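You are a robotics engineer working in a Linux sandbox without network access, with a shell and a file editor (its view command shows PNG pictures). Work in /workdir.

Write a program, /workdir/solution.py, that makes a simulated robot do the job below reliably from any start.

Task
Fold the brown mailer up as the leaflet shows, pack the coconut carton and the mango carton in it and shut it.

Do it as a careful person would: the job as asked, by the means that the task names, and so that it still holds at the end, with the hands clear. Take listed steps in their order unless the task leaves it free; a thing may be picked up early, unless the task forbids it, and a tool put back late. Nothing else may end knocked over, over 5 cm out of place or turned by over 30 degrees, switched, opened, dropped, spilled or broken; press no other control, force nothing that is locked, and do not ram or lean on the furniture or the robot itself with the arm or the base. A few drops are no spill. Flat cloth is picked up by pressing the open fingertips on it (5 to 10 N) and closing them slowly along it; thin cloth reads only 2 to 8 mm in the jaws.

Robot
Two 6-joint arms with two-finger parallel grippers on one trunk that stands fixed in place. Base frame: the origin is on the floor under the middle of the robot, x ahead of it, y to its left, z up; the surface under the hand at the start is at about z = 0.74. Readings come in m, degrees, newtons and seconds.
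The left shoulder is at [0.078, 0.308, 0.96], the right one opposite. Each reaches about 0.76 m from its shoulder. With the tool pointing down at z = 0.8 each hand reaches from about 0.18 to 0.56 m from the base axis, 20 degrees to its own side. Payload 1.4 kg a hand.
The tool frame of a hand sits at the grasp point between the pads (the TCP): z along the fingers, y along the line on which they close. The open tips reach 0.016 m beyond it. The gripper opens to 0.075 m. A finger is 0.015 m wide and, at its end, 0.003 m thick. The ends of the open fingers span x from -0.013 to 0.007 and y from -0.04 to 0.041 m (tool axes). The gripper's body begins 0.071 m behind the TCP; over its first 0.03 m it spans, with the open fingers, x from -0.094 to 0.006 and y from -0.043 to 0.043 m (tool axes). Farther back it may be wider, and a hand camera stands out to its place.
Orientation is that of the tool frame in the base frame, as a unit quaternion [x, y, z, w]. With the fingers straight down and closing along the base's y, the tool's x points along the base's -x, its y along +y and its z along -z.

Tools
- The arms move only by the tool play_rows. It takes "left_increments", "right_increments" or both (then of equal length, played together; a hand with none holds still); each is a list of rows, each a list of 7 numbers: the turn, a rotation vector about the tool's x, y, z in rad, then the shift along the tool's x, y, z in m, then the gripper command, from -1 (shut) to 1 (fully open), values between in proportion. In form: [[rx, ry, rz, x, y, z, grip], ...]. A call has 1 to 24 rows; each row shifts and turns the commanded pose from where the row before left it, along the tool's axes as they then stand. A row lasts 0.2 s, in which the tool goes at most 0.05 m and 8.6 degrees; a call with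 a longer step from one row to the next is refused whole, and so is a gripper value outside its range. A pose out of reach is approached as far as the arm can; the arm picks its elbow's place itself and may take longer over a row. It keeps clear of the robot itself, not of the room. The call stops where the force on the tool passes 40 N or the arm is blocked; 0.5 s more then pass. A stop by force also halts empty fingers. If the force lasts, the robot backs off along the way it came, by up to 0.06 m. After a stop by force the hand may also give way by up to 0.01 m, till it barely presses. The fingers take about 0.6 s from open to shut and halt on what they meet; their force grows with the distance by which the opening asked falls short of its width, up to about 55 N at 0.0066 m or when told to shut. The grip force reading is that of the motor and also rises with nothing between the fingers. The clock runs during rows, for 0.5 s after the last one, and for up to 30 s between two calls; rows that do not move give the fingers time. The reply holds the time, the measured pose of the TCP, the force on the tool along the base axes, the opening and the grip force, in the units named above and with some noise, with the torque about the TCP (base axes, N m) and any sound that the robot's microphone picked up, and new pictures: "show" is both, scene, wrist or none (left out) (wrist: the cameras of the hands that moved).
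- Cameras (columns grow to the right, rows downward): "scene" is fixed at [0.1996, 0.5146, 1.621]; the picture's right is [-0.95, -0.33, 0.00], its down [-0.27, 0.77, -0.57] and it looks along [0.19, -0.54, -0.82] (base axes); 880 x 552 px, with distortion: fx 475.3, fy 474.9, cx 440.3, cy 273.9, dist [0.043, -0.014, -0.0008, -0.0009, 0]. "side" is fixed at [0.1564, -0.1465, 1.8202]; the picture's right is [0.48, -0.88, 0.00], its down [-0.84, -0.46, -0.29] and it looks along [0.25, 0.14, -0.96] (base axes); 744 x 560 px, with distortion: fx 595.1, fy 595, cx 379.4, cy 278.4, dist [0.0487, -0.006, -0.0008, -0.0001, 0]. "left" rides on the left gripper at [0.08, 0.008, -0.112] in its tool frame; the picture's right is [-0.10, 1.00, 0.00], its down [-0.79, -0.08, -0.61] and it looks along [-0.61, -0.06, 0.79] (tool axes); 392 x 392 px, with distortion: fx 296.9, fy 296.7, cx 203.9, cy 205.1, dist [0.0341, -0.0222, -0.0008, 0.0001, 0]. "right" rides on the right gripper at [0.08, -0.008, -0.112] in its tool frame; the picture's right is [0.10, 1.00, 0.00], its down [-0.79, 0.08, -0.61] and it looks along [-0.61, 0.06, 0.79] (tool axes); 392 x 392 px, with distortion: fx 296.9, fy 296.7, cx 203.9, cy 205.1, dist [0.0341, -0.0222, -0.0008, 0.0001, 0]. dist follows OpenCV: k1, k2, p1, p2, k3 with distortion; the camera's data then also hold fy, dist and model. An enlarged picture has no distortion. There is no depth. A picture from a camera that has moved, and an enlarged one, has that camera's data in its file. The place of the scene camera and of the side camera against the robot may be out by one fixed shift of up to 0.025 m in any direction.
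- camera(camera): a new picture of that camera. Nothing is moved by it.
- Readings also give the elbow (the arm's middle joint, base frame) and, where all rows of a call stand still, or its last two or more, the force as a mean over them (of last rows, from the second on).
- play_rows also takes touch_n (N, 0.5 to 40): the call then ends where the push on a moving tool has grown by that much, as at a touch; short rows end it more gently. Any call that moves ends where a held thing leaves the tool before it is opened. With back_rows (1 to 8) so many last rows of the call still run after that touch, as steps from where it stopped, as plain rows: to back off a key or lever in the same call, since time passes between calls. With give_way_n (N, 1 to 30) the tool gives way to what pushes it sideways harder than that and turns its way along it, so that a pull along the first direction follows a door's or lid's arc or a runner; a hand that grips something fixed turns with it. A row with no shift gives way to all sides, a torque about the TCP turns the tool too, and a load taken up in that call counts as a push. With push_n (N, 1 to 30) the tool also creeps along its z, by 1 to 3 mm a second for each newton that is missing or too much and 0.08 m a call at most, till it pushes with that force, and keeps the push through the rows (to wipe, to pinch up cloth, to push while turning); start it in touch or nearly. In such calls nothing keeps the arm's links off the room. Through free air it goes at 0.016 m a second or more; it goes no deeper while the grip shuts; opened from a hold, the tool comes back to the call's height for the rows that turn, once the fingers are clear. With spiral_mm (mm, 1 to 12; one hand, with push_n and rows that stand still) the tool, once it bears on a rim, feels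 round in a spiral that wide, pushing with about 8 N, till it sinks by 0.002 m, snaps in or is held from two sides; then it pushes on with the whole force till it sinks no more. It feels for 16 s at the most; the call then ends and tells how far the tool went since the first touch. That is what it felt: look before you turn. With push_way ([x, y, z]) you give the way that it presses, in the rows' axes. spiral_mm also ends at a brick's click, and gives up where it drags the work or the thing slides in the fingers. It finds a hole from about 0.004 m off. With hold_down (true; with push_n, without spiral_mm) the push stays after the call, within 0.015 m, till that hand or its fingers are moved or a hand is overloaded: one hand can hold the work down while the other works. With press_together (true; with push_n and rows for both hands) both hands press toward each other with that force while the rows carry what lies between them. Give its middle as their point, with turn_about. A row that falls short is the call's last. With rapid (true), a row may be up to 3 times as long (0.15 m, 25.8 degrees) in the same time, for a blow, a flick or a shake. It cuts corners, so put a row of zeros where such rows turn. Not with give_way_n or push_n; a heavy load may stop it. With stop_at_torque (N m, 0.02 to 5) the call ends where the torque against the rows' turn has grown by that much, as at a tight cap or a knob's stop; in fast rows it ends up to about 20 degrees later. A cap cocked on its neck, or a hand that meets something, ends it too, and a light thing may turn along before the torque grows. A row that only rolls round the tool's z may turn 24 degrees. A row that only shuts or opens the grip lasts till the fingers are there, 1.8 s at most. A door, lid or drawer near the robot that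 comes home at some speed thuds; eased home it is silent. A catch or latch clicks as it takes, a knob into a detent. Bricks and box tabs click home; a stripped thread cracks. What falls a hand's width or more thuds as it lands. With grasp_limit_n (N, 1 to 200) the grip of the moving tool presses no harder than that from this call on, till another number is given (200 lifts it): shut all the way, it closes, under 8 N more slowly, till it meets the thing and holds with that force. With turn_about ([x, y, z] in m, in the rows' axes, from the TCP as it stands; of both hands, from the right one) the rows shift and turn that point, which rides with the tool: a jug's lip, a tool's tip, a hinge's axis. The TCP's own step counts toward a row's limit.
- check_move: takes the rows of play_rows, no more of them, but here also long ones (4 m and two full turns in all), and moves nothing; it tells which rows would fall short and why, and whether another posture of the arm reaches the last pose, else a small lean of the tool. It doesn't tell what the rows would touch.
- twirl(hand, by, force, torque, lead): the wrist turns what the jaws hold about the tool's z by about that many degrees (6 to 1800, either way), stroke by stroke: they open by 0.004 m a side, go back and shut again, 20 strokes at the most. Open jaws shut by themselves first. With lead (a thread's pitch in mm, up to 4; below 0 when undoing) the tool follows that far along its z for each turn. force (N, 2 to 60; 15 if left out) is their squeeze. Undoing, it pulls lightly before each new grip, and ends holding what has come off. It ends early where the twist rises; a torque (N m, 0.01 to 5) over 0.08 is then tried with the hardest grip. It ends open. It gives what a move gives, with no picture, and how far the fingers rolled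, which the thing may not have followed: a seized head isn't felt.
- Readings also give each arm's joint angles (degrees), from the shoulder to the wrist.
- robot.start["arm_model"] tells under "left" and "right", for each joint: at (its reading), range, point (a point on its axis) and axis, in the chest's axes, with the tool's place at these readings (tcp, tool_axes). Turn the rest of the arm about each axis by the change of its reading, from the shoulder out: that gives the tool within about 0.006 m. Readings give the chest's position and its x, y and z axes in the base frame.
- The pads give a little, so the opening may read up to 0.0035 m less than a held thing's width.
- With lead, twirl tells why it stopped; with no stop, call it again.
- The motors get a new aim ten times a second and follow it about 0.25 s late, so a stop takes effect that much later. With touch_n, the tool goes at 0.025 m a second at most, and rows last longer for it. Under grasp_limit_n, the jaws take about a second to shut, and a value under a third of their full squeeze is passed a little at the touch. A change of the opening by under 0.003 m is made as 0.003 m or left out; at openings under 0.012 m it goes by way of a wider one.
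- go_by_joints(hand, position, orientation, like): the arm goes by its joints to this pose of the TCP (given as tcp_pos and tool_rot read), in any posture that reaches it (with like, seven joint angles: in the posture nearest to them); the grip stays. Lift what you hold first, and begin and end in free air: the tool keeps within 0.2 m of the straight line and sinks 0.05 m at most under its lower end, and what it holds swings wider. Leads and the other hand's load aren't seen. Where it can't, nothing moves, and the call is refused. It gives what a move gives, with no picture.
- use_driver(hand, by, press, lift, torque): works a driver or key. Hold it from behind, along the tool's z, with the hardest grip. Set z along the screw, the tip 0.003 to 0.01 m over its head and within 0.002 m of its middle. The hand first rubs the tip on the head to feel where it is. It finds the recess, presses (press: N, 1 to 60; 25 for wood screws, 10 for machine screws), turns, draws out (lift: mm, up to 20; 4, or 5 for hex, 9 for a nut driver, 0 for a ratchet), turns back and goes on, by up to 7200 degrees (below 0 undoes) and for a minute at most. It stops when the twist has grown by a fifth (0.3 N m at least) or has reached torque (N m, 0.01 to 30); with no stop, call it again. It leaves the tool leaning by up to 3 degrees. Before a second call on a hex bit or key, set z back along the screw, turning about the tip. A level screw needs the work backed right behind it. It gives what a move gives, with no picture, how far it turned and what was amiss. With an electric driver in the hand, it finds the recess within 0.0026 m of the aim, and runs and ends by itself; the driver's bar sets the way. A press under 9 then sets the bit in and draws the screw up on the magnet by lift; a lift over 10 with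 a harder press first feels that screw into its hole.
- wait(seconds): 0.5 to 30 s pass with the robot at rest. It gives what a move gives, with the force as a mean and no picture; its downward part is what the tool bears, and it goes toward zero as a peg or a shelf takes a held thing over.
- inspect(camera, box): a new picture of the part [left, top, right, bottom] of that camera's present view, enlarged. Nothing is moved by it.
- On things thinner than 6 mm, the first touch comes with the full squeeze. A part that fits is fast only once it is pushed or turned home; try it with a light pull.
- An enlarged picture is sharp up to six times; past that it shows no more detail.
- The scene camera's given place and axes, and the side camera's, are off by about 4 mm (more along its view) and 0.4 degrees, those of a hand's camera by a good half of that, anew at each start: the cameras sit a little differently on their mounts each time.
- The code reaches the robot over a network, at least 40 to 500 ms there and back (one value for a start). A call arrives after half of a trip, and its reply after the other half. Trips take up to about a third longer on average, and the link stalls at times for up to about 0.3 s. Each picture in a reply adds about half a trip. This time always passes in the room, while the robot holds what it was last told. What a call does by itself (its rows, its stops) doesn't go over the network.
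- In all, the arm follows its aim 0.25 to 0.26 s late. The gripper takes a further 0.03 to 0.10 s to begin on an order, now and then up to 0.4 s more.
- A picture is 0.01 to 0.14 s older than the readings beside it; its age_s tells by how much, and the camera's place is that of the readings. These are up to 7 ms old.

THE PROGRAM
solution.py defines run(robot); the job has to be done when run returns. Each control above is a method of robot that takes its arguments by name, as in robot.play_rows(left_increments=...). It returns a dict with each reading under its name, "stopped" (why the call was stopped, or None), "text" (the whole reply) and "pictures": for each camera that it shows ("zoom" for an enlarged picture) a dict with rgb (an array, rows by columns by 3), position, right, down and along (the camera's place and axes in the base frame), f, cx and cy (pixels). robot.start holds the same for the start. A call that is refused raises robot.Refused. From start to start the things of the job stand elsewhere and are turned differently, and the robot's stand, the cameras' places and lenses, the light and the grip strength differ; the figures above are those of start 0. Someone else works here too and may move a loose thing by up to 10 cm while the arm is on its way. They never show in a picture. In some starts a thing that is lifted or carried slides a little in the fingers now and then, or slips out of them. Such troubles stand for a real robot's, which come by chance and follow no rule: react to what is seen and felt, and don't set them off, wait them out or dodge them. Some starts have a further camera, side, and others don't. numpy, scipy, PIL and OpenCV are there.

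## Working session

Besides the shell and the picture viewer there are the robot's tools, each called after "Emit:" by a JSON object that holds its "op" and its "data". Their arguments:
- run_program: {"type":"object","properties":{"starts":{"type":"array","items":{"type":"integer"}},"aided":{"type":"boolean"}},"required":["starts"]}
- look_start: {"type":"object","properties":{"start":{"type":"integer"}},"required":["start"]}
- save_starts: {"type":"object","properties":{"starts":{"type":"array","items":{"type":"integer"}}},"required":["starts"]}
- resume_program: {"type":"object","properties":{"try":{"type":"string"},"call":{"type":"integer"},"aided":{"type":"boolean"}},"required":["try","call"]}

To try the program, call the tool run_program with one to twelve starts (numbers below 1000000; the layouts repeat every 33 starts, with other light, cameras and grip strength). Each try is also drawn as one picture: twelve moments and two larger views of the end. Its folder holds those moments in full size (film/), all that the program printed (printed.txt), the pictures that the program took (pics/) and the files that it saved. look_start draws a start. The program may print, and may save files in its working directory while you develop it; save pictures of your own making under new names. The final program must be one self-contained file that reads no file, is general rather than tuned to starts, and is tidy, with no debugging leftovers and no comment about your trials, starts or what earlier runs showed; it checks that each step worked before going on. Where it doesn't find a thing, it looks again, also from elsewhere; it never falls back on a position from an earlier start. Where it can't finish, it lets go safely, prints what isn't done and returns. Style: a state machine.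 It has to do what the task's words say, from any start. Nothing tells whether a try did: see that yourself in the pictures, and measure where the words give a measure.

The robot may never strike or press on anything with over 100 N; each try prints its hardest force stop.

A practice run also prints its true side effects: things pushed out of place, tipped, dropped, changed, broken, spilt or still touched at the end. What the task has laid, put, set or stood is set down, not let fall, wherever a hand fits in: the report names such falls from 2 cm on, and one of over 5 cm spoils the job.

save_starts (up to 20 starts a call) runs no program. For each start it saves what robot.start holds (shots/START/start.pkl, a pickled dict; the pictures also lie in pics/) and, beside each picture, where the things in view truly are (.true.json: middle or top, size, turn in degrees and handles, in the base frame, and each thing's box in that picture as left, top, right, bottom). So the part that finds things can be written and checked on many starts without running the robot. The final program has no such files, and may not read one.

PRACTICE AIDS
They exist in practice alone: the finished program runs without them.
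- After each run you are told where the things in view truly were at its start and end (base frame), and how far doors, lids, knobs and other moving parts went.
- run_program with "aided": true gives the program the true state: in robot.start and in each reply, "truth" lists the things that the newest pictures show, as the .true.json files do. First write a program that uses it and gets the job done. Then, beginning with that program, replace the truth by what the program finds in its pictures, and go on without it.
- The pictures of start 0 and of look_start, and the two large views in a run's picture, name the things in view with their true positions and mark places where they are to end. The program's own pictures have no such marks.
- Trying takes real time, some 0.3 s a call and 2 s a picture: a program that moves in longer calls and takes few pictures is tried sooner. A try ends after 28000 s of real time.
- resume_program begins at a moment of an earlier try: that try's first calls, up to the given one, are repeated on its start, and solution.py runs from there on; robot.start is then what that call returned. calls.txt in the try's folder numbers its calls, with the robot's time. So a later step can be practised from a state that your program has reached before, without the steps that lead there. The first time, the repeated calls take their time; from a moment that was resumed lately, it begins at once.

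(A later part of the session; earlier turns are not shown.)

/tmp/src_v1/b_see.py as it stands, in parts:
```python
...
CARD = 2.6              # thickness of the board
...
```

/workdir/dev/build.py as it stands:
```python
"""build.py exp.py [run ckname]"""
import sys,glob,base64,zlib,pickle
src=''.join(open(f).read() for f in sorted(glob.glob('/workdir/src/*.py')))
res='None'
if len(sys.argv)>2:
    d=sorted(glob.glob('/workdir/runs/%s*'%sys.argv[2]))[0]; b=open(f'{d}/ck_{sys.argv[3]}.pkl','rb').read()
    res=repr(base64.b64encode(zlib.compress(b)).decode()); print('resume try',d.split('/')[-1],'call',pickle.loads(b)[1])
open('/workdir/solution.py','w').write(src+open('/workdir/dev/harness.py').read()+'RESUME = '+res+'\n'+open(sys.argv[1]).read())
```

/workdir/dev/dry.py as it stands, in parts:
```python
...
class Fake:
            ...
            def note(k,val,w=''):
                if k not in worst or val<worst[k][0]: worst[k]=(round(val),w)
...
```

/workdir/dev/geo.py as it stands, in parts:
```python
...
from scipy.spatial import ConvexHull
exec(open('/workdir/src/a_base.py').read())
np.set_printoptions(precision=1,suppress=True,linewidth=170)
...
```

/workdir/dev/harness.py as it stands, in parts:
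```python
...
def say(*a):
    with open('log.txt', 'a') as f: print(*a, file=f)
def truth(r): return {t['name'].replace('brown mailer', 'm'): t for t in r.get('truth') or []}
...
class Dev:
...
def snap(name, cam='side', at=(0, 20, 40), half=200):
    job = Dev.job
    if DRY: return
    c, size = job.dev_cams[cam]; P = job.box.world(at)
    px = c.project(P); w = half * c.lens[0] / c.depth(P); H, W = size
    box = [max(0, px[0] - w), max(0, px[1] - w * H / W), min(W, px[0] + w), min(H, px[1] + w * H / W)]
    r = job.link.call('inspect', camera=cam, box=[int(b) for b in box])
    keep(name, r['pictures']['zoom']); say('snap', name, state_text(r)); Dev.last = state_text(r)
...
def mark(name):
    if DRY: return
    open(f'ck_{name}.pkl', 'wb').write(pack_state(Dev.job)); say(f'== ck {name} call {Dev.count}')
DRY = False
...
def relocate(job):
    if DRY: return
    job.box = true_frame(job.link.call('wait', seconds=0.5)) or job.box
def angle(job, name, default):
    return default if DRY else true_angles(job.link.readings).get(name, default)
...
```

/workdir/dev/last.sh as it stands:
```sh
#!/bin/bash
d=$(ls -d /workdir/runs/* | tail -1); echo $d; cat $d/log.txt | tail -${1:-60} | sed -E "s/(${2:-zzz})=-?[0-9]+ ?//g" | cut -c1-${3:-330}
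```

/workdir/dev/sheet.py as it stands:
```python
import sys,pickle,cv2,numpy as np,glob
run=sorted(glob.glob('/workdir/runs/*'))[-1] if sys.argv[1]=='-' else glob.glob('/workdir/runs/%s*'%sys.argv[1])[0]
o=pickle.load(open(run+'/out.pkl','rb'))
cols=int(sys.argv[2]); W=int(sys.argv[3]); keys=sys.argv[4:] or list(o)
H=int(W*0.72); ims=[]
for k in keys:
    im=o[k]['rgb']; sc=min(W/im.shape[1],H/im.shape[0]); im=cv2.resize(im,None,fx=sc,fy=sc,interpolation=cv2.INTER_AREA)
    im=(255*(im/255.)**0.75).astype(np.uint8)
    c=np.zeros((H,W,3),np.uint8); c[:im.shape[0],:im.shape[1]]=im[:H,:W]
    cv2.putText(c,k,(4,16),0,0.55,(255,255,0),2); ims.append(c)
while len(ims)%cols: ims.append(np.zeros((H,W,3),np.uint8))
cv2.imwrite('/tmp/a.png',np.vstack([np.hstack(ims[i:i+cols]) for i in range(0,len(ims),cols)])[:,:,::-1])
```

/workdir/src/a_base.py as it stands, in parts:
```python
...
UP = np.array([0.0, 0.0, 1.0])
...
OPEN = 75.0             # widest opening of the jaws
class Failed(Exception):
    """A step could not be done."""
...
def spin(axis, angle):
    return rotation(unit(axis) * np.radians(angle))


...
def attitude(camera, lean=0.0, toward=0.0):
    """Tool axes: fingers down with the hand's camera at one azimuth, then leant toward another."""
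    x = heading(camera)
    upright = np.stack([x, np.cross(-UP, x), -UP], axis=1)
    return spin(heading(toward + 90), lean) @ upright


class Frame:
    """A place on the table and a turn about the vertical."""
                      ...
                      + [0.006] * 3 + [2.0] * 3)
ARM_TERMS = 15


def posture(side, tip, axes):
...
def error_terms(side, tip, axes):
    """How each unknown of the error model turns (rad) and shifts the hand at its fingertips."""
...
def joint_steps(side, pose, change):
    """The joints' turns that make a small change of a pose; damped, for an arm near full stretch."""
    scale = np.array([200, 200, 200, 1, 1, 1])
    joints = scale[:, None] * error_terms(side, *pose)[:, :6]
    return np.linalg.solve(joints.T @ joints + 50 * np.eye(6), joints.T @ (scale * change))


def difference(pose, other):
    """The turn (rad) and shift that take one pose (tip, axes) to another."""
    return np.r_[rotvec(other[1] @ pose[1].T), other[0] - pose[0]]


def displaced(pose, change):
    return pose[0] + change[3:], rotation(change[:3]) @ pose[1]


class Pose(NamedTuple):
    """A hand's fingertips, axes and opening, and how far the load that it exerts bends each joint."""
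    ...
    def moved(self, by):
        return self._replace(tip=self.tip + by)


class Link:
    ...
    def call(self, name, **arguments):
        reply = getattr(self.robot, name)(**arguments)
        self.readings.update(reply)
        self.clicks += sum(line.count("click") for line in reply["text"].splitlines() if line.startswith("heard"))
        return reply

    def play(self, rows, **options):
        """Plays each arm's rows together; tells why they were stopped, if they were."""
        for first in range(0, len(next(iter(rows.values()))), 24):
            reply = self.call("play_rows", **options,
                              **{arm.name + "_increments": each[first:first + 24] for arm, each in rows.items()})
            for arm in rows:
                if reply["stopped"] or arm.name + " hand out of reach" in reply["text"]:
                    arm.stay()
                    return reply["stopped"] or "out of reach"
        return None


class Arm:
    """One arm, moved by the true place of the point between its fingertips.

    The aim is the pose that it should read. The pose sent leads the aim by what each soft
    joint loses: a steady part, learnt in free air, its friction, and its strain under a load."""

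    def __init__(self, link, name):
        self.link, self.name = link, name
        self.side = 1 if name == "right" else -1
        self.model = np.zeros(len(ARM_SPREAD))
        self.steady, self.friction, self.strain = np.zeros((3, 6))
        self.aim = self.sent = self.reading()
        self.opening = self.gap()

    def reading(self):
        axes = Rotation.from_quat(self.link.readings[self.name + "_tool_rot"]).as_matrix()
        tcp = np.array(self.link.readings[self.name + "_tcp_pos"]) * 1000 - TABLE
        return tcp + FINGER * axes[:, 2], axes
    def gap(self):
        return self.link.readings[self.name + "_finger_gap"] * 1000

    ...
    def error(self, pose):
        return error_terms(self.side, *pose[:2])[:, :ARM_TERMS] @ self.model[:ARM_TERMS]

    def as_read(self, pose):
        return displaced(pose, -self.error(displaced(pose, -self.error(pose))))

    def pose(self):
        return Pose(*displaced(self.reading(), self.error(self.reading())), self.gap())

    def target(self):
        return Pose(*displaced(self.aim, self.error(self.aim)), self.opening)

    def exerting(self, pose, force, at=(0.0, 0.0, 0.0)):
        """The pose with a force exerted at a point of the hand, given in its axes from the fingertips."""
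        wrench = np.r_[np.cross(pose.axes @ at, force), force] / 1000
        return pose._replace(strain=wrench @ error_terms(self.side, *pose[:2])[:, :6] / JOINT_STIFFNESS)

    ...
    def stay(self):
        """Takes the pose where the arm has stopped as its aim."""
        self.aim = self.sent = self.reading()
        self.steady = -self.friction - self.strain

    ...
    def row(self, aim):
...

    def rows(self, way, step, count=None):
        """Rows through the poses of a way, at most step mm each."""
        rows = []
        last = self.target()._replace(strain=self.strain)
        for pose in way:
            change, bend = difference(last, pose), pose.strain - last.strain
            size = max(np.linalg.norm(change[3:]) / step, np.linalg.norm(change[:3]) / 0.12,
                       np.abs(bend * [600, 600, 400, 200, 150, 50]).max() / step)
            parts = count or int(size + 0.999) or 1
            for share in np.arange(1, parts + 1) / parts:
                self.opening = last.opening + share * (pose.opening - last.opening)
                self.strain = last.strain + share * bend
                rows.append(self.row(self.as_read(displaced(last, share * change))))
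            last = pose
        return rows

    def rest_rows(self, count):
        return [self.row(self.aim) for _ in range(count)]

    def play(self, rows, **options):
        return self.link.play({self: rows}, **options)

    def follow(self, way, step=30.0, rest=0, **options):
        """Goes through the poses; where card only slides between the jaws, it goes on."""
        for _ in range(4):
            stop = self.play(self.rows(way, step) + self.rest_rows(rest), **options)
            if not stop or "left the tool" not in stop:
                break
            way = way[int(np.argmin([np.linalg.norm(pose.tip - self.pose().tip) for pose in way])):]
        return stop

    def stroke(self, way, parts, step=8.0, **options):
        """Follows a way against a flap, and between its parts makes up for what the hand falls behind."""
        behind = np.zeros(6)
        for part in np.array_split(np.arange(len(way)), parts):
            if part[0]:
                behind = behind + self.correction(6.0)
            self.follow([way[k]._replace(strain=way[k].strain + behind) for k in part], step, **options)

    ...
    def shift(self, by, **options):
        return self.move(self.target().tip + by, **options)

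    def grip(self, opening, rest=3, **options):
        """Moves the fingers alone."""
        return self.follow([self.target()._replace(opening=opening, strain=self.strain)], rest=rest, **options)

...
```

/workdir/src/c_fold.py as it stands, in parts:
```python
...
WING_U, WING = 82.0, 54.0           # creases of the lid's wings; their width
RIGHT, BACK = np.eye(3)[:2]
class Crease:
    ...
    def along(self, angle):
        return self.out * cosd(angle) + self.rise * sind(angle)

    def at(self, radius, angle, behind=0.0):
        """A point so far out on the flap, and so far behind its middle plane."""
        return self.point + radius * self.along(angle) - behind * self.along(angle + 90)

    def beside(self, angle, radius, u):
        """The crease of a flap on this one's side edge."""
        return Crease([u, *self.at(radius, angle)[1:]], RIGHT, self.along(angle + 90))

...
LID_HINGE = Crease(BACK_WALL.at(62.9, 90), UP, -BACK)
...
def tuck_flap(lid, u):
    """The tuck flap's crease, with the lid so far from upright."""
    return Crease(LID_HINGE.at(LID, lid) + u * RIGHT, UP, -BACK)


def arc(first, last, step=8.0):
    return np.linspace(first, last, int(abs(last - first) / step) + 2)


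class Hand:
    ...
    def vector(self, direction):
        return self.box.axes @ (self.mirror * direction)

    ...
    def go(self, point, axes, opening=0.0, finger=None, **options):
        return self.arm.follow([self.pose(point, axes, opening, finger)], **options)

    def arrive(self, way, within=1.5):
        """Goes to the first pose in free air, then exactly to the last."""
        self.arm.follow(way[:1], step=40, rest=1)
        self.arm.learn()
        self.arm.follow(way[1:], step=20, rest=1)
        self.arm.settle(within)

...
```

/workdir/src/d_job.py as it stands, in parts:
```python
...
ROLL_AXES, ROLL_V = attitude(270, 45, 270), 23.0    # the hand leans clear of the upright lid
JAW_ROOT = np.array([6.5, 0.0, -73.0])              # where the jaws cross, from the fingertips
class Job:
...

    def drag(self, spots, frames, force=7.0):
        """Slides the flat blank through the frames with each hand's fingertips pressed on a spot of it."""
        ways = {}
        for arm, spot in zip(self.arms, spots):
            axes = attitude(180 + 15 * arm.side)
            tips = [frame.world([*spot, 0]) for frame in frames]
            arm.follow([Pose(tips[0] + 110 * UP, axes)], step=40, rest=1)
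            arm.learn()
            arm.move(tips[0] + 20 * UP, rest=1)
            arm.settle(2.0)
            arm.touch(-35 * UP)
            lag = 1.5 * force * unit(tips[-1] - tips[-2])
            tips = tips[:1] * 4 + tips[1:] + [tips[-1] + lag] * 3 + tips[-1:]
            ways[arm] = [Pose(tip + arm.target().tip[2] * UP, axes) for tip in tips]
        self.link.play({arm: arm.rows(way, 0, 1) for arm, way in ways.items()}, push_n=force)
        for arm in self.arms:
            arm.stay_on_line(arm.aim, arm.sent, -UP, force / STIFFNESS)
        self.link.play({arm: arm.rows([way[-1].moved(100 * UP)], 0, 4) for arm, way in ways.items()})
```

```bash
cd /workdir && python - <<'E'
p='/workdir/src/d_job.py'; s=open(p).read()
a=s.index('    def drag')
s=s[:a]+'''    def let_go_of_side(self, side):
        hand, _ = self.hands(side)
        hand.arm.grip(28, grasp_limit_n=200)
        hand.arm.follow([hand.arm.target()], step=6)
        hand.arm.shift(hand.vector([0, -45, 95]))

    def fold_tuck(self):
        """Takes the tuck flap by its corner and turns it forward, while the lid gives way backward."""
        hand, holder = self.hands(1)

        def pose(lid, tuck, opening=0.0, back=0.0, load=0.0):
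            axes = spin(RIGHT, lid + tuck) @ attitude(0, 35, 0)
            tip = tuck_flap(lid, 48).at(24, lid + tuck) - back * axes[:, 2]
            return hand.pose(tip, axes, opening, force=-load * LID_HINGE.along(lid + 90))

        hand.go([170, -10, 190], attitude(300, 30, 330), 50)
        hand.arrive([pose(0, 0, 50, 65), pose(0, 0, 50)], 2.0)
        hand.arm.grip(0, 4, grasp_limit_n=200)
        hand.arm.stroke([pose(-30 * share, 112 * share, load=2) for share in np.linspace(0.08, 1, 16)], 4, 8)
        self.link.call("wait", seconds=6)
        hand.arm.follow([pose(-10, 64), pose(-10, 64, 40)], step=8, rest=2)
        hand.arm.follow([pose(-10, 64, 40, 70)])

    def tuck_wings(self, lid=-10.0):
        """Both hands turn the wings in, and then draw the lid down by them until they are inside the walls."""
        def pose(hand, lid, wing, yaw, opening=0.0, back=0.0, load=0.0, down=0.0):
            tilt = np.interp(yaw, (0, 60), (min(lid, 0), min(lid, 6)))
            axes = spin(RIGHT, tilt) @ spin(UP, -yaw) @ attitude(0, 66, 0)
            flap = LID_HINGE.beside(lid, 72, WING_U)
            tip = flap.at(27, wing, 1.3 * (opening > 0)) - back * axes[:, 2]
            outer = -flap.along(yaw + 90) if load else None
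            return hand.pose(tip, axes, opening, outer, load * flap.along(wing + 90) - down * UP)

        hands = self.hands(1)
        for hand in hands:
            hand.arrive([pose(hand, lid, 0, 0, 56, 55), pose(hand, lid, 0, 0, 56)], 2.0)
        ways = [[(lid, 0, 0, 0)] * 4,
                [(np.interp(wing, (0, 78), (lid, 5)), wing, wing, 0, 0, 0, 1) for wing in arc(0, 78, 5)],
                [(5, wing, yaw, opening, 0, 3, 1) for wing, yaw, opening in (
                    (80, 78, 12), (86, 72, 28), (92, 62, 45), (98, 48, 60), (102, 30, 70), (104, 12, 70), (104, -4, 70))],
                [(angle, 104, -4, 70, 0, 4, 2) for angle in arc(5, 55, 4)]]
        for way in ways:
            for part in np.array_split(np.arange(len(way)), 2):
                self.link.together({hand.arm: [pose(hand, *way[k]) for k in part] for hand in hands}, 6)
        self.link.call("wait", seconds=5)
        self.link.together({hand.arm: [hand.arm.target().moved(hand.vector([45, 0, 25]))] for hand in hands}, 10)

'''+s[a:]
open(p,'w').write(s)
p='/workdir/src/a_base.py'; s=open(p).read()
s=s.replace('''        return None


class Arm:''','''        return None

    def together(self, ways, step, **options):
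        """Takes both arms through their poses in step; where card only slides between the jaws, they go on."""
        for _ in range(4):
            rows = {arm: [] for arm in ways}
            for poses in zip(*ways.values()):
                count = max(arm.row_count(pose, step) for arm, pose in zip(ways, poses))
                for arm, pose in zip(ways, poses):
                    rows[arm] += arm.rows([pose], step, count)
            stop = self.play(rows, **options)
            if not stop or "left the tool" not in stop:
                break
            arm, way = next(iter(ways.items()))
            done = int(np.argmin([np.linalg.norm(difference(pose, arm.pose()) * WEIGHTS) for pose in way]))
            ways = {arm: way[done:] for arm, way in ways.items()}
        return stop


class Arm:''')
s=s.replace('''        for first in range(0, len(next(iter(rows.values()))), 24):
            reply = self.call("play_rows", **options,
                              **{arm.name + "_increments": each[first:first + 24] for arm, each in rows.items()})
            for arm in rows:
                if reply["stopped"] or arm.name + " hand out of reach" in reply["text"]:
                    arm.stay()
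                    return reply["stopped"] or "out of reach"
''','''        for first in range(0, len(next(iter(rows.values()))), 24):
            reply = self.call("play_rows", **options,
                              **{arm.name + "_increments": each[first:first + 24] for arm, each in rows.items()})
            if reply["stopped"] or any(arm.name + " hand out of reach" in reply["text"] for arm in rows):
                for arm in rows:
                    arm.stay()
                return reply["stopped"] or "out of reach"
''')
a=s.index('    def rows(self'); b=s.index('    def rest_rows')
s=s[:a]+'''    def row_count(self, pose, step):
        change, bend = difference(self.target(), pose), pose.strain - self.strain
        size = max(np.linalg.norm(change[3:]) / step, np.linalg.norm(change[:3]) / 0.12,
                   np.abs(bend * [600, 600, 400, 200, 150, 50]).max() / step)
        return int(size + 0.999) or 1

    def rows(self, way, step, count=None):
        """Rows through the poses of a way, at most step mm each."""
        rows = []
        for pose in way:
            last, parts = self.target()._replace(strain=self.strain), count or self.row_count(pose, step)
            for share in np.arange(1, parts + 1) / parts:
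                self.opening = last.opening + share * (pose.opening - last.opening)
                self.strain = last.strain + share * (pose.strain - last.strain)
                rows.append(self.row(self.as_read(displaced(last, share * difference(last, pose)))))
        return rows

'''+s[b:]
a=s.index('    def follow(self'); b=s.index('    def stroke')
s=s[:a]+'''    def follow(self, way, step=30.0, rest=0, **options):
        return self.link.together({self: way + way[-1:] * rest}, step, **options)

'''+s[b:]
s=s.replace('''    scale = np.array([200, 200, 200, 1, 1, 1])
    joints = scale[:, None] * error_terms(side, *pose)[:, :6]
    return np.linalg.solve(joints.T @ joints + 50 * np.eye(6), joints.T @ (scale * change))''','''    joints = WEIGHTS[:, None] * error_terms(side, *pose)[:, :6]
    return np.linalg.solve(joints.T @ joints + 50 * np.eye(6), joints.T @ (WEIGHTS * change))''')
s=s.replace('''ARM_TERMS = 15
''','''ARM_TERMS = 15
WEIGHTS = np.array([200, 200, 200, 1, 1, 1])    # of a pose's turn against its shift
''')
s=s.replace('''    def as_read(self, pose):
        return displaced(pose, -self.error(displaced(pose, -self.error(pose))))
''','''    def as_read(self, pose):
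        read = pose
        for _ in range(4):
            read = displaced(pose, -self.error(read))
        return read
''')
open(p,'w').write(s)
E
cat > /tmp/e5.py <<'E'
def experiment(job):
    Dev.quiet = False; Dev.all = True
    if DRY:
        h = job.hands(-1)[0]; h.go([90, 23, 18], ROLL_AXES); h = job.hands(1)[0]; h.go([90, 23, 18], ROLL_AXES)
    job.let_go_of_side(1); relocate(job)
    job.fold_tuck(); note(job, 'tuck'); mark('tuck'); snap('t', 'side')
    job.let_go_of_side(-1); relocate(job)
    for h in job.hands(1): h.go([200, -20, 170], attitude(320, 40, 350), 56)
    mark('prewings')
    job.tuck_wings(angle(job, 'lid', -10)); note(job, 'wings'); mark('wings'); snap('w', 'side')
E
python dev/build.py /tmp/e5.py && time python dev/dry.py
```

```text
-- tuck
-- prewings
-- wings
calls 33 time 72
real	0m3.265s
user	0m3.286s
sys	0m0.095s
```

```bash
cd /workdir && python dev/build.py /tmp/e5.py 057 seatedL
```

```text
resume try 057_start32 call 390
```

Emit:
{"op": "resume_program", "data": {"try": "057_start32", "call": 390, "aided": true}}

```text
start 32: the program ran to its end; ended at 878 s after 41 calls; force stops 0; side effects: none; picture: runs/058_start32/film.png
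truly, at the start (base frame, m): brown mailer middle [0.347, -0.007, 0.741], turned -97.0 degrees; coconut carton middle [0.411, 0.362, 0.75], turned -127.0 degrees; brown mailer inside top [0.351, -0.007, 0.743], turned -97.0 degrees; mango carton middle [0.432, -0.413, 0.75], turned 156.0 degrees; brown mailer left inner wall middle [0.369, 0.186, 0.741], turned to 0.0 degrees (shut 90.0, open 0.0); brown mailer left wall top middle [0.365, 0.152, 0.741], turned to 0.0 degrees (shut 90.0, open 0.0); brown mailer right inner wall middle [0.325, -0.2, 0.741], turned to 0.0 degrees (shut 90.0, open 0.0); brown mailer right wall top middle [0.329, -0.166, 0.741], turned to 0.0 degrees (shut 90.0, open 0.0); brown mailer left outer wall middle [0.361, 0.117, 0.741], turned to -0.0 degrees (shut 90.0, open 0.0); brown mailer right outer wall middle [0.333, -0.131, 0.741], turned to -0.0 degrees (shut 90.0, open 0.0); brown mailer right back ear middle [0.42, -0.131, 0.741], turned to 0.0 degrees (shut 90.0, open 0.0); brown mailer left front ear middle [0.274, 0.117, 0.741], turned to -0.0 degrees (shut 90.0, open 0.0); brown mailer left back ear middle [0.446, 0.097, 0.741], turned to 0.0 degrees (shut 90.0, open 0.0); brown mailer right front ear middle [0.248, -0.111, 0.741], turned to -0.0 degrees (shut 90.0, open 0.0); brown mailer right lid wing middle [0.509, -0.131, 0.741], turned to 0.0 degrees (shut 90.0, open 0.0); brown mailer back wall middle [0.435, -0.017, 0.741], turned to -0.0 degrees (shut 90.0, open 0.0)
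truly, at the end (base frame, m): brown mailer middle [0.301, -0.022, 0.741], turned -102.0 degrees; coconut carton middle [0.41, 0.363, 0.75], turned -131.0 degrees; brown mailer inside top [0.305, -0.023, 0.743], turned -102.0 degrees; mango carton middle [0.432, -0.413, 0.75], turned 156.0 degrees; brown mailer right lid wing middle [0.319, -0.13, 0.859], turned to 33.2 degrees (shut 90.0, open 0.0); brown mailer right wall top middle [0.282, -0.11, 0.805], turned to 90.1 degrees (shut 90.0, open 0.0); brown mailer left lid wing middle [0.358, 0.067, 0.859], turned to 41.9 degrees (shut 90.0, open 0.0); brown mailer left wall top middle [0.319, 0.066, 0.804], turned to 90.5 degrees (shut 90.0, open 0.0); brown mailer right back ear middle [0.312, -0.117, 0.771], turned to 89.5 degrees (shut 90.0, open 0.0); brown mailer right outer wall middle [0.281, -0.114, 0.773], turned to 89.6 degrees (shut 90.0, open 0.0); brown mailer right inner wall middle [0.283, -0.107, 0.774], turned to 89.3 degrees (shut 90.0, open 0.0); brown mailer left outer wall middle [0.32, 0.069, 0.773], turned to 89.6 degrees (shut 90.0, open 0.0); brown mailer left inner wall middle [0.319, 0.062, 0.773], turned to 88.9 degrees (shut 90.0, open 0.0); brown mailer left front ear middle [0.289, 0.072, 0.771], turned to 89.5 degrees (shut 90.0, open 0.0); brown mailer lid middle [0.353, -0.033, 0.859], turned to 1.7 degrees (shut 90.0, open 0.0); brown mailer left back ear middle [0.35, 0.06, 0.771], turned to 89.5 degrees (shut 90.0, open 0.0)
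truly, parts that move: brown mailer left inner wall turns from 90 (shut) to 0 (open) degrees: 0 at the start, 0 to 108.7 on the way, 88.9 at the end; brown mailer left wall top turns from 90 (shut) to 0 (open) degrees: 0 at the start, 0 to 98.8 on the way, 90.5 at the end; brown mailer right inner wall turns from 90 (shut) to 0 (open) degrees: 0 at the start, 0 to 90.1 on the way, 89.3 at the end; brown mailer right wall top turns from 90 (shut) to 0 (open) degrees: 0 at the start, 0 to 90.5 on the way, 90.1 at the end; brown mailer left outer wall turns from 90 (shut) to 0 (open) degrees: -0 at the start, -0 to 90.4 on the way, 89.6 at the end; brown mailer right outer wall turns from 90 (shut) to 0 (open) degrees: -0 at the start, -0 to 90.3 on the way, 89.6 at the end; brown mailer right back ear turns from 90 (shut) to 0 (open) degrees: 0 at the start, 0 to 89.9 on the way, 89.5 at the end; brown mailer left front ear turns from 90 (shut) to 0 (open) degrees: -0 at the start, -0 to 90 on the way, 89.5 at the end
```

```bash
cd /workdir && dev/last.sh 70 'be.|fe.|in.|out.|top.|front' 200; python dev/sheet.py - 2 600
```

```text
/workdir/runs/058_start32
#391 792s r tip 90 15 11 |e -3 4 1 |F -0 -1 4 |g 28 |O -0 1 12  [378 -5 2 -92/1] back=89 
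#392 795s r tip 99 8 23 |e 7 -3 13 |F -0 1 -2 |g 28 |O -0 1 12  [378 -5 2 -92/1] back=89 
#393 797s r tip 94 -35 120 |e 1 -0 15 |F -0 -0 -1 |g 28 |O 1 1 13  [378 -5 2 -92/1] back=89 
#395 800s r tip 178 -9 201 |e 8 1 11 |F -0 -3 0 |g 50 |O -0 0 13  [378 -5 2 -92/1] back=89 
#396 803s r tip 89 50 265 |e 4 -7 14 |F 1 -2 -2 |g 50 |O -1 0 13  [378 -5 2 -92/1] back=89 
#397 805s r tip 50 52 201 |e 2 -4 3 |F 0 -1 0 |g 50 |O -0 -0 12  [378 -5 2 -92/1] back=89 
#398 806s r tip 48 57 200 |e -0 1 2 |F 0 1 1 |g 50 |O -1 1 13  
#399 808s r tip 48 58 200 |e -0 1 2 |F -1 2 2 |g 2 |O 0 -0 13  
#400 810s r tip 50 61 197 |e 2 -2 2 |F 1 0 5 |g 2 |O 0 2 10  [378 -5 2 -92/0] back=88 lid=-3 tuck=26
#401 812s r tip 49 68 190 |e 1 -2 2 |F 0 -0 3 |g 2 |O -0 3 12  [378 -4 2 -92/0] back=87 lid=-8 tuck=52
#402 814s r tip 49 75 179 |e 1 -2 2 |F 1 -2 4 |g 2 |O 0 3 10  [378 -4 2 -92/0] back=86 lid=-14 tuck=79
#403 815s r tip 49 83 168 |e 1 -5 6 |F -3 -3 3 |g 2 |O 2 2 10  [378 -4 1 -92/0] back=86 lid=-18 tuck=103
#405 825s r tip 51 53 191 |e 3 -3 5 |F -1 0 -2 |g 40 |O 1 1 11  [378 -4 2 -92/0] back=89 lid=-7 tuck=60
#406 826s r tip 90 11 229 |e 2 2 9 |F -1 1 0 |g 40 |O 0 1 10  
tuck [378 -4 2 -92/0] back=89 lid=-7 tuck=60
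== ck tuck call 407
snap t [378 -4 2 -92/0] back=89 lid=-7 tuck=60
#409 830s l tip -91 20 14 |e 0 3 -4 |F -0 -0 11 |g 28  [378 -3 13 -92/7] back=89 lid=-7 tuck=60
#410 831s l tip -91 21 16 |e 0 4 -2 |F 1 1 -1 |g 28  [377 3 1 -92/0] back=89 lid=-7 tuck=60
#411 833s l tip -84 -24 114 |e 7 4 1 |F -0 0 -0 |g 28  [374 -2 1 -91/0] back=89 lid=-7 tuck=60
#413 838s r tip 204 -20 175 |e 4 0 5 |F -0 -2 -1 |g 55  
#414 840s l tip -201 -14 172 |e -1 6 2 |F 1 -2 -0 |g 56  [374 -2 1 -91/0] 
== ck prewings call 414
#415 843s r tip 160 70 160 |e 1 -4 3 |F -2 -2 -0 |g 55  [374 -2 1 -91/0] lid=-7 tuck=60
#416 844s r tip 109 68 137 |e 0 -3 2 |F 1 2 -1 |g 55  [374 -2 1 -91/0] back=89 lid=-7 tuck=60
#417 846s r tip 110 70 135 |e 1 -0 0 |F -0 1 0 |g 55  
#418 848s l tip -159 77 161 |e 1 3 4 |F 1 -2 0 |g 56  [374 -2 1 -91/0] back=89 lid=-7 tuck=60
#419 850s l tip -109 70 136 |e 0 0 1 |F -1 3 -1 |g 56  [374 -2 1 -91/0] lid=-7 tuck=60
#420 851s l tip -108 70 136 |e 1 1 1 |F -2 2 0 |g 2  [369 -1 4 -91/3] lid=-7 tuck=60
#420 851s r tip 109 70 135 |e -0 1 0 |F 0 2 -0 |g 2  
#421 852s l tip -108 70 136 |e 1 1 1 |F -1 2 -1 |g 2  [369 -1 5 -91/3] lid=-7 tuck=60
#421 852s r tip 109 70 135 |e -0 1 0 |F 1 2 0 |g 2  
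#422 855s l tip -100 45 135 |e 3 2 -2 |F -0 0 3 |g 2  [354 2 14 -96/12] lid=8 wL=44 wR=32
#422 855s r tip 104 31 137 |e 1 -12 -0 |F 1 2 -3 |g 2  
#423 858s l tip -81 31 132 |e 7 7 -2 |F -2 -1 4 |g 2  [365 0 8 -98/6] lid=11 tuck=60 wL=85 wR=69
#423 858s r tip 94 15 133 |e 6 -9 -1 |F 2 -3 2 |g 2  
#424 860s l tip -59 11 123 |e -2 8 -9 |F -2 -0 -2 |g 60  [354 1 2 -106/0] tuck=60 wL=73 wR=34
#424 860s r tip 61 -1 142 |e 4 -4 10 |F 1 1 -2 |g 60  
#425 863s l tip -78 -3 134 |e 1 8 0 |F -0 -3 1 |g 70  [336 -9 2 -105/0] tuck=58 wL=42 wR=33
#425 863s r tip 77 -11 140 |e -2 1 6 |F -1 -1 1 |g 70  
#426 866s l tip -77 -30 116 |e 2 5 0 |F -0 2 -0 |g 70  [320 -19 1 -102/0] lid=2 tuck=58 wL=42 wR=33
#426 866s r tip 76 -39 124 |e -3 -3 8 |F 1 1 -0 |g 70  
#427 868s l tip -75 -50 83 |e 5 3 -1 |F -0 0 2 |g 70  [301 -22 1 -102/0] lid=2 wL=42 wR=33
#427 868s r tip 76 -60 94 |e -3 -7 11 |F 1 1 2 |g 70  
#429 876s l tip -123 -47 107 |e 1 5 -1 |F 0 1 -2 |g 70  
#429 876s r tip 124 -53 115 |e 0 -1 6 |F -1 0 -1 |g 70  
wings [301 -22 1 -102/0] lid=2 wL=42 wR=33
== ck wings call 430
snap w [301 -22 1 -102/0] lid=2 wL=42 wR=33
```

```bash
cd /workdir && python - <<'E'
p='/workdir/src/d_job.py'; s=open(p).read()
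s=s.replace('''        hand.arm.grip(28, grasp_limit_n=200)
        hand.arm.follow([hand.arm.target()], step=6)
        hand.arm.shift(hand.vector([0, -45, 95]))
''','''        hand.arm.follow([hand.arm.exerting(hand.arm.target(), -3 * UP, JAW_ROOT)], step=6)
        hand.arm.grip(30, grasp_limit_n=200)
        hand.arm.shift(hand.vector([0, -45, 95]), step=15)

    def grasp_of(self, carton):
        """The arm, the tool's axes and its lean with which a carton is best taken across its width."""
        def merit(choice):
            arm, axes, lean = choice
            room = min(arm.room(Pose(carton.origin + height * UP, axes)) for height in (7, 70))
            return min(room, 15) - lean / 10

        return max(((arm, attitude(camera, lean, camera), lean) for arm in self.arms
                    for camera in (carton.yaw, carton.yaw + 180) for lean in (0, 12, 24, 36)), key=merit)

    def pack(self, carton, level):
        """Sets a carton down in the middle of the box, on what is so high there."""
        arm, axes, lean = self.grasp_of(carton)
        hand, _ = self.hands(arm.side)
        grasp = Pose(carton.origin + 8 * UP, axes, OPEN)
        hand.arrive([grasp.moved(80 * UP), grasp])
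        arm.grip(0, 8, grasp_limit_n=10)
        if not 40 < arm.gap() < 50:
            raise Failed("the carton isn't in the hand")
        arm.shift(100 * UP, step=15)
        axes = attitude(0, lean, 0)
        hand.go([150, -25, 115], axes, step=20)
        hand.arrive([hand.pose([0, -8, 110], axes), hand.pose([0, -2, level + 20], axes)])
        hand.go([0, -2, level + 4], axes, step=4, rest=2)
        arm.grip(56, grasp_limit_n=200)
        hand.go([0, -6, 110], axes, 56, step=15)
        hand.go([170, -35, 130], axes, 56)
''')
open(p,'w').write(s)
p='/workdir/dev/harness.py'; s=open(p).read()
s+='''def true_carton(job, name):
    if DRY: return Frame(420, 380 if name == 'coconut' else -400, 30)
    t = truth(job.link.call('camera', camera='side' if 'side' in job.dev_cams else 'scene')).get(name + ' carton') or truth(job.link.call('camera', camera='scene'))[name + ' carton']
    say(name, t['centre'], t['yaw'], t['tilt'])
    return Frame(t['centre'][0] * 1000, t['centre'][1] * 1000, t['yaw'])
'''
open(p,'w').write(s)
E
cat > /tmp/e6.py <<'E'
def experiment(job):
    Dev.quiet = False; Dev.all = True
    job.let_go_of_side(-1); relocate(job)
    c = [true_carton(job, n) for n in ('coconut', 'mango')]
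    job.hands(1)[0].go([220, -40, 170], attitude(320, 20, 350), 56)
    job.pack(c[0], CARD); relocate(job); job.hands(-1)[0].go([220, -40, 170], attitude(320, 20, 350), 56)
    job.pack(c[1], CARD + 21); relocate(job)
    for h in job.hands(1): h.go([200, -20, 170], attitude(320, 40, 350), 56)
    c = [true_carton(job, n) for n in ('coconut', 'mango')]
    mark('prewings'); snap('p', 'side')
    job.tuck_wings(angle(job, 'lid', -7)); note(job, 'wings'); mark('wings'); snap('w', 'side')
E
python dev/build.py /tmp/e6.py && python dev/dry.py; python dev/build.py /tmp/e6.py 058 tuck
```

```text
call 3 ['l'] {'ROOM': (-4, array([ 23.,  13.,  75.,  92.,  91., -23.]))}
call 5 ['l'] {'ROOM': (2, array([ 18.,  12.,  82.,  86.,  90., -21.]))}
resume try 058_start32 call 407Traceback (most recent call last):
  File "/workdir/dev/dry.py", line 51, in <module>
    G['experiment'](job); print('calls',rb.n,'time',round(rb.t)); pickle.dump(rb.frames,open('frames.pkl','wb'))
    ~~~~~~~~~~~~~~~^^^^^
  File "<string>", line 1180, in experiment
  File "<string>", line 967, in pack
sol.Failed: the carton isn't in the hand
```

Emit:
{"op": "resume_program", "data": {"try": "058_start32", "call": 407, "aided": true}}

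```text
start 32: the program ran to its end; ended at 959 s after 65 calls; force stops 0; side effects: none; picture: runs/059_start32/film.png
truly, at the start (base frame, m): brown mailer middle [0.347, -0.007, 0.741], turned -97.0 degrees; coconut carton middle [0.411, 0.362, 0.75], turned -127.0 degrees; brown mailer inside top [0.351, -0.007, 0.743], turned -97.0 degrees; mango carton middle [0.432, -0.413, 0.75], turned 156.0 degrees; brown mailer left inner wall middle [0.369, 0.186, 0.741], turned to 0.0 degrees (shut 90.0, open 0.0); brown mailer left wall top middle [0.365, 0.152, 0.741], turned to 0.0 degrees (shut 90.0, open 0.0); brown mailer right inner wall middle [0.325, -0.2, 0.741], turned to 0.0 degrees (shut 90.0, open 0.0); brown mailer right wall top middle [0.329, -0.166, 0.741], turned to 0.0 degrees (shut 90.0, open 0.0); brown mailer left outer wall middle [0.361, 0.117, 0.741], turned to -0.0 degrees (shut 90.0, open 0.0); brown mailer right outer wall middle [0.333, -0.131, 0.741], turned to -0.0 degrees (shut 90.0, open 0.0); brown mailer right back ear middle [0.42, -0.131, 0.741], turned to 0.0 degrees (shut 90.0, open 0.0); brown mailer left front ear middle [0.274, 0.117, 0.741], turned to -0.0 degrees (shut 90.0, open 0.0); brown mailer left back ear middle [0.446, 0.097, 0.741], turned to 0.0 degrees (shut 90.0, open 0.0); brown mailer right front ear middle [0.248, -0.111, 0.741], turned to -0.0 degrees (shut 90.0, open 0.0); brown mailer right lid wing middle [0.509, -0.131, 0.741], turned to 0.0 degrees (shut 90.0, open 0.0); brown mailer back wall middle [0.435, -0.017, 0.741], turned to -0.0 degrees (shut 90.0, open 0.0)
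truly, at the end (base frame, m): brown mailer middle [0.369, 0.024, 0.741], turned -127.0 degrees; coconut carton middle [0.362, 0.027, 0.753], turned 57.0 degrees; brown mailer inside top [0.372, 0.022, 0.743], turned -127.0 degrees; mango carton middle [0.365, 0.035, 0.774], turned -124.0 degrees; brown mailer right lid wing middle [0.341, -0.081, 0.859], turned to 34.0 degrees (shut 90.0, open 0.0); brown mailer left front ear middle [0.398, 0.115, 0.772], turned to 89.5 degrees (shut 90.0, open 0.0); brown mailer left wall top middle [0.423, 0.096, 0.805], turned to 89.8 degrees (shut 90.0, open 0.0); brown mailer right wall top middle [0.315, -0.048, 0.805], turned to 90.1 degrees (shut 90.0, open 0.0); brown mailer front wall middle [0.324, 0.058, 0.773], turned to 89.5 degrees (shut 90.0, open 0.0); brown mailer left inner wall middle [0.421, 0.093, 0.774], turned to 89.5 degrees (shut 90.0, open 0.0); brown mailer left outer wall middle [0.425, 0.099, 0.773], turned to 89.6 degrees (shut 90.0, open 0.0); brown mailer left lid wing middle [0.45, 0.079, 0.859], turned to 63.5 degrees (shut 90.0, open 0.0); brown mailer right outer wall middle [0.313, -0.051, 0.773], turned to 89.6 degrees (shut 90.0, open 0.0); brown mailer right front ear middle [0.29, -0.029, 0.772], turned to 89.5 degrees (shut 90.0, open 0.0); brown mailer tuck flap middle [0.391, 0.008, 0.929], turned to 55.6 degrees (shut 90.0, open 0.0); brown mailer lid middle [0.412, -0.007, 0.859], turned to 1.5 degrees (shut 90.0, open 0.0)
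truly, parts that move: brown mailer left inner wall turns from 90 (shut) to 0 (open) degrees: 0 at the start, 0 to 89.9 on the way, 89.5 at the end; brown mailer left wall top turns from 90 (shut) to 0 (open) degrees: 0 at the start, 0 to 90.6 on the way, 89.8 at the end; brown mailer right inner wall turns from 90 (shut) to 0 (open) degrees: 0 at the start, 0 to 89.3 on the way, 89.3 at the end; brown mailer right wall top turns from 90 (shut) to 0 (open) degrees: 0 at the start, 0 to 90.4 on the way, 90.1 at the end; brown mailer left outer wall turns from 90 (shut) to 0 (open) degrees: -0 at the start, -0 to 90 on the way, 89.6 at the end; brown mailer right outer wall turns from 90 (shut) to 0 (open) degrees: -0 at the start, -0 to 89.9 on the way, 89.6 at the end; brown mailer right back ear turns from 90 (shut) to 0 (open) degrees: 0 at the start, 0 to 89.5 on the way, 89.5 at the end; brown mailer left front ear turns from 90 (shut) to 0 (open) degrees: -0 at the start, -0 to 89.6 on the way, 89.5 at the end
```

```bash
cd /workdir && dev/last.sh 70 'be.|fe.|in.|out.|top.|front' 200; python dev/sheet.py - 2 600
```

```text
/workdir/runs/059_start32
#410 833s l tip -88 -27 114 |e 3 1 1 |F -1 1 -1 |g 30  
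coconut [0.41, 0.363, 0.75] -131.0 0
mango [0.432, -0.413, 0.75] 156.0 0
#414 839s r tip 222 -39 176 |e 2 1 6 |F -0 -2 -1 |g 55  [375 1 1 -93/0] back=89 lid=-7 tuck=60
#415 842s l tip -360 12 90 |e 3 -4 2 |F 1 -3 2 |g 75  [375 1 1 -93/0] lid=-7 tuck=60
#416 844s l tip -363 15 10 |e 1 -0 2 |F -1 0 0 |g 75  
#417 845s l tip -363 16 8 |e 0 0 -0 |F -0 1 -0 |g 75  
#418 850s l tip -363 16 7 |e -0 0 -1 |F -0 2 -1 |g 45  
#419 852s l tip -365 17 106 |e -2 1 -2 |F -0 1 -2 |g 45  
#420 857s l tip -146 -20 114 |e 4 5 -1 |F 0 2 -1 |g 45  [375 1 1 -93/0] back=89 lid=-7 tuck=60
#421 859s l tip 3 -2 106 |e 3 6 -4 |F -3 -3 0 |g 45  [381 -4 1 -95/0] back=89 lid=-7 tuck=57
#422 861s l tip -0 5 25 |e -0 7 2 |F -0 -0 0 |g 45  [382 -4 9 -95/8] back=89 lid=-6 tuck=95
#423 863s l tip 1 2 21 |e 1 4 -1 |F 2 3 -2 |g 45  [382 -3 8 -95/6] back=89 lid=-7 tuck=100
#424 864s l tip -1 -0 23 |e -1 2 0 |F -0 1 -1 |g 45  [381 -2 7 -95/6] back=89 lid=-7 tuck=98
#425 865s l tip 1 -3 23 |e 1 -1 0 |F 3 3 -1 |g 45  [381 -1 7 -94/6] back=89 lid=-7 tuck=98
#426 867s l tip 1 -4 8 |e 1 -2 2 |F -1 -2 4 |g 45  [380 -1 2 -94/0] back=87 lid=-13 tuck=114
#427 869s l tip 2 -2 7 |e 2 -0 1 |F -0 0 2 |g 56  [379 -1 3 -94/1] back=88 lid=-12 tuck=114
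#428 871s l tip 1 -10 110 |e 1 -4 -0 |F 1 0 -1 |g 56  [384 -1 1 -91/0] back=89 lid=-7 tuck=62
#429 873s l tip -170 -47 129 |e 0 -12 -1 |F 0 1 -0 |g 56  [384 -1 1 -91/0] lid=-7 tuck=62
#431 877s l tip -215 -50 168 |e 5 -10 -2 |F 1 2 1 |g 56  
#432 880s r tip 413 50 94 |e 2 -5 6 |F -1 -3 0 |g 75  [384 -1 1 -91/0] back=89 lid=-7 tuck=62
#433 882s r tip 412 50 7 |e 1 -5 -1 |F -0 1 0 |g 75  
#434 883s r tip 410 55 9 |e -1 0 1 |F -1 -3 1 |g 75  
#435 884s r tip 412 54 7 |e 1 -1 -1 |F 0 1 -0 |g 75  
#436 889s r tip 412 52 6 |e 1 -2 -2 |F -0 -0 0 |g 45  
#437 892s r tip 411 62 107 |e -1 7 -1 |F 1 -0 -2 |g 45  
#438 896s r tip 145 -28 114 |e -5 -3 -1 |F -1 2 -1 |g 45  [384 -1 1 -91/0] back=89 lid=-7 tuck=62
#439 898s r tip -11 -10 110 |e -11 -2 0 |F 4 -3 -1 |g 45  [387 -2 1 -90/0] back=89 lid=-8 tuck=60
#440 900s r tip 4 -6 41 |e 4 -4 -3 |F -0 -0 1 |g 45  [388 -2 3 -90/1] back=89 lid=-7 tuck=70
#441 901s r tip 0 -4 43 |e 0 -2 -0 |F 3 -3 0 |g 45  [388 -2 1 -90/0] back=89 lid=-8 tuck=68
#442 902s r tip 2 -2 43 |e 2 0 -0 |F 3 -3 -0 |g 45  
#443 904s r tip -2 -1 43 |e -2 1 -1 |F 3 -3 -0 |g 45  [388 -2 1 -90/0] back=89 lid=-8 tuck=67
#444 906s r tip -1 -3 28 |e -1 -1 0 |F 2 -2 2 |g 45  [388 -2 1 -90/0] back=89 lid=-8 tuck=84
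#445 907s r tip -2 -3 27 |e -2 -1 -1 |F -1 1 2 |g 56  [388 -2 1 -90/0] back=89 lid=-8 tuck=86
#446 910s r tip -4 -3 108 |e -4 3 -2 |F 0 0 -1 |g 56  [388 -2 1 -90/0] back=89 lid=-7 tuck=56
#447 912s r tip 174 -33 132 |e 4 2 2 |F -1 2 0 |g 56  [388 -2 1 -90/0] lid=-7 tuck=56
#449 916s r tip 207 -16 169 |e 7 4 -1 |F 0 1 -0 |g 56  
#450 917s l tip -196 -31 170 |e 4 -11 -0 |F -0 -1 0 |g 56  
coconut [0.381, -0.005, 0.753] 91.0 0
mango [0.378, 0.004, 0.774] -91.0 0
== ck prewings call 452
snap p [388 -2 1 -90/0] 
#454 921s r tip 163 69 151 |e 4 -0 -7 |F -1 -3 -1 |g 56  [388 -2 1 -90/0] lid=-7 tuck=56
#455 923s r tip 110 64 131 |e 1 -2 -5 |F 1 3 0 |g 56  [388 -2 1 -90/0] back=89 lid=-7 tuck=56
#456 924s r tip 109 69 138 |e 0 3 3 |F -1 -2 -2 |g 56  
#457 925s r tip 108 66 137 |e -1 -1 1 |F -0 -1 2 |g 56  
#458 927s l tip -155 61 161 |e 4 -8 3 |F 2 -3 0 |g 56  [388 -2 1 -90/0] lid=-7 tuck=56
#459 929s l tip -109 67 139 |e -0 0 3 |F -1 3 -0 |g 56  [388 -2 1 -90/0] lid=-7 tuck=56
#460 930s l tip -109 67 136 |e 0 1 0 |F -1 1 -1 |g 56  
#461 932s l tip -108 66 135 |e 1 0 -0 |F -0 2 0 |g 2  [385 -2 2 -91/0] lid=-7 tuck=56
#461 932s r tip 109 64 135 |e -0 -1 -1 |F 1 2 0 |g 2  
#462 933s l tip -108 66 135 |e 1 0 -0 |F -1 2 0 |g 2  
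#462 933s r tip 109 64 135 |e -0 -2 -1 |F 0 3 -0 |g 2  
#463 936s l tip -97 39 134 |e 6 -1 -2 |F -1 -0 4 |g 2  [372 -5 8 -94/5] lid=3 wL=42 wR=34
#463 936s r tip 107 30 138 |e 4 -11 1 |F 1 2 -2 |g 2  
#464 939s l tip -78 28 131 |e 10 5 -3 |F -1 -1 4 |g 2  [383 -4 2 -97/0] lid=5 tuck=56 wL=85 wR=70
#464 939s r tip 96 12 132 |e 8 -12 -1 |F 3 -1 -2 |g 2  
#465 942s l tip -58 13 126 |e -1 9 -6 |F -3 -0 -1 |g 60  [381 4 3 -98/1] tuck=56 wL=100 wR=62
#465 942s r tip 66 0 140 |e 8 -3 8 |F 2 0 -2 |g 60  
#466 944s l tip -76 -1 132 |e 3 10 -2 |F -1 -3 0 |g 70  [394 18 2 -111/0] lid=2 tuck=56 wL=120 wR=34
#466 944s r tip 80 -7 140 |e 1 4 6 |F 1 -1 0 |g 70  
#467 947s l tip -75 -30 115 |e 4 6 -0 |F -0 2 -1 |g 70  [379 23 1 -121/0] lid=3 tuck=56 wL=64 wR=34
#467 947s r tip 77 -40 124 |e -2 -5 8 |F 1 2 -1 |g 70  
#468 949s l tip -73 -48 84 |e 6 4 -0 |F 0 0 1 |g 70  [369 24 1 -127/0] wL=64 wR=34
#468 949s r tip 78 -59 94 |e -1 -6 11 |F 2 -0 2 |g 70  
#470 957s l tip -122 -47 109 |e 3 6 0 |F 0 -1 -0 |g 70  [369 24 1 -127/0] wL=64 wR=34
#470 957s r tip 124 -56 117 |e 0 -3 8 |F 0 0 -1 |g 70  
wings [369 24 1 -127/0] wL=64 wR=34
== ck wings call 471
snap w [369 24 1 -127/0] tuck=56 wL=64 wR=34
```

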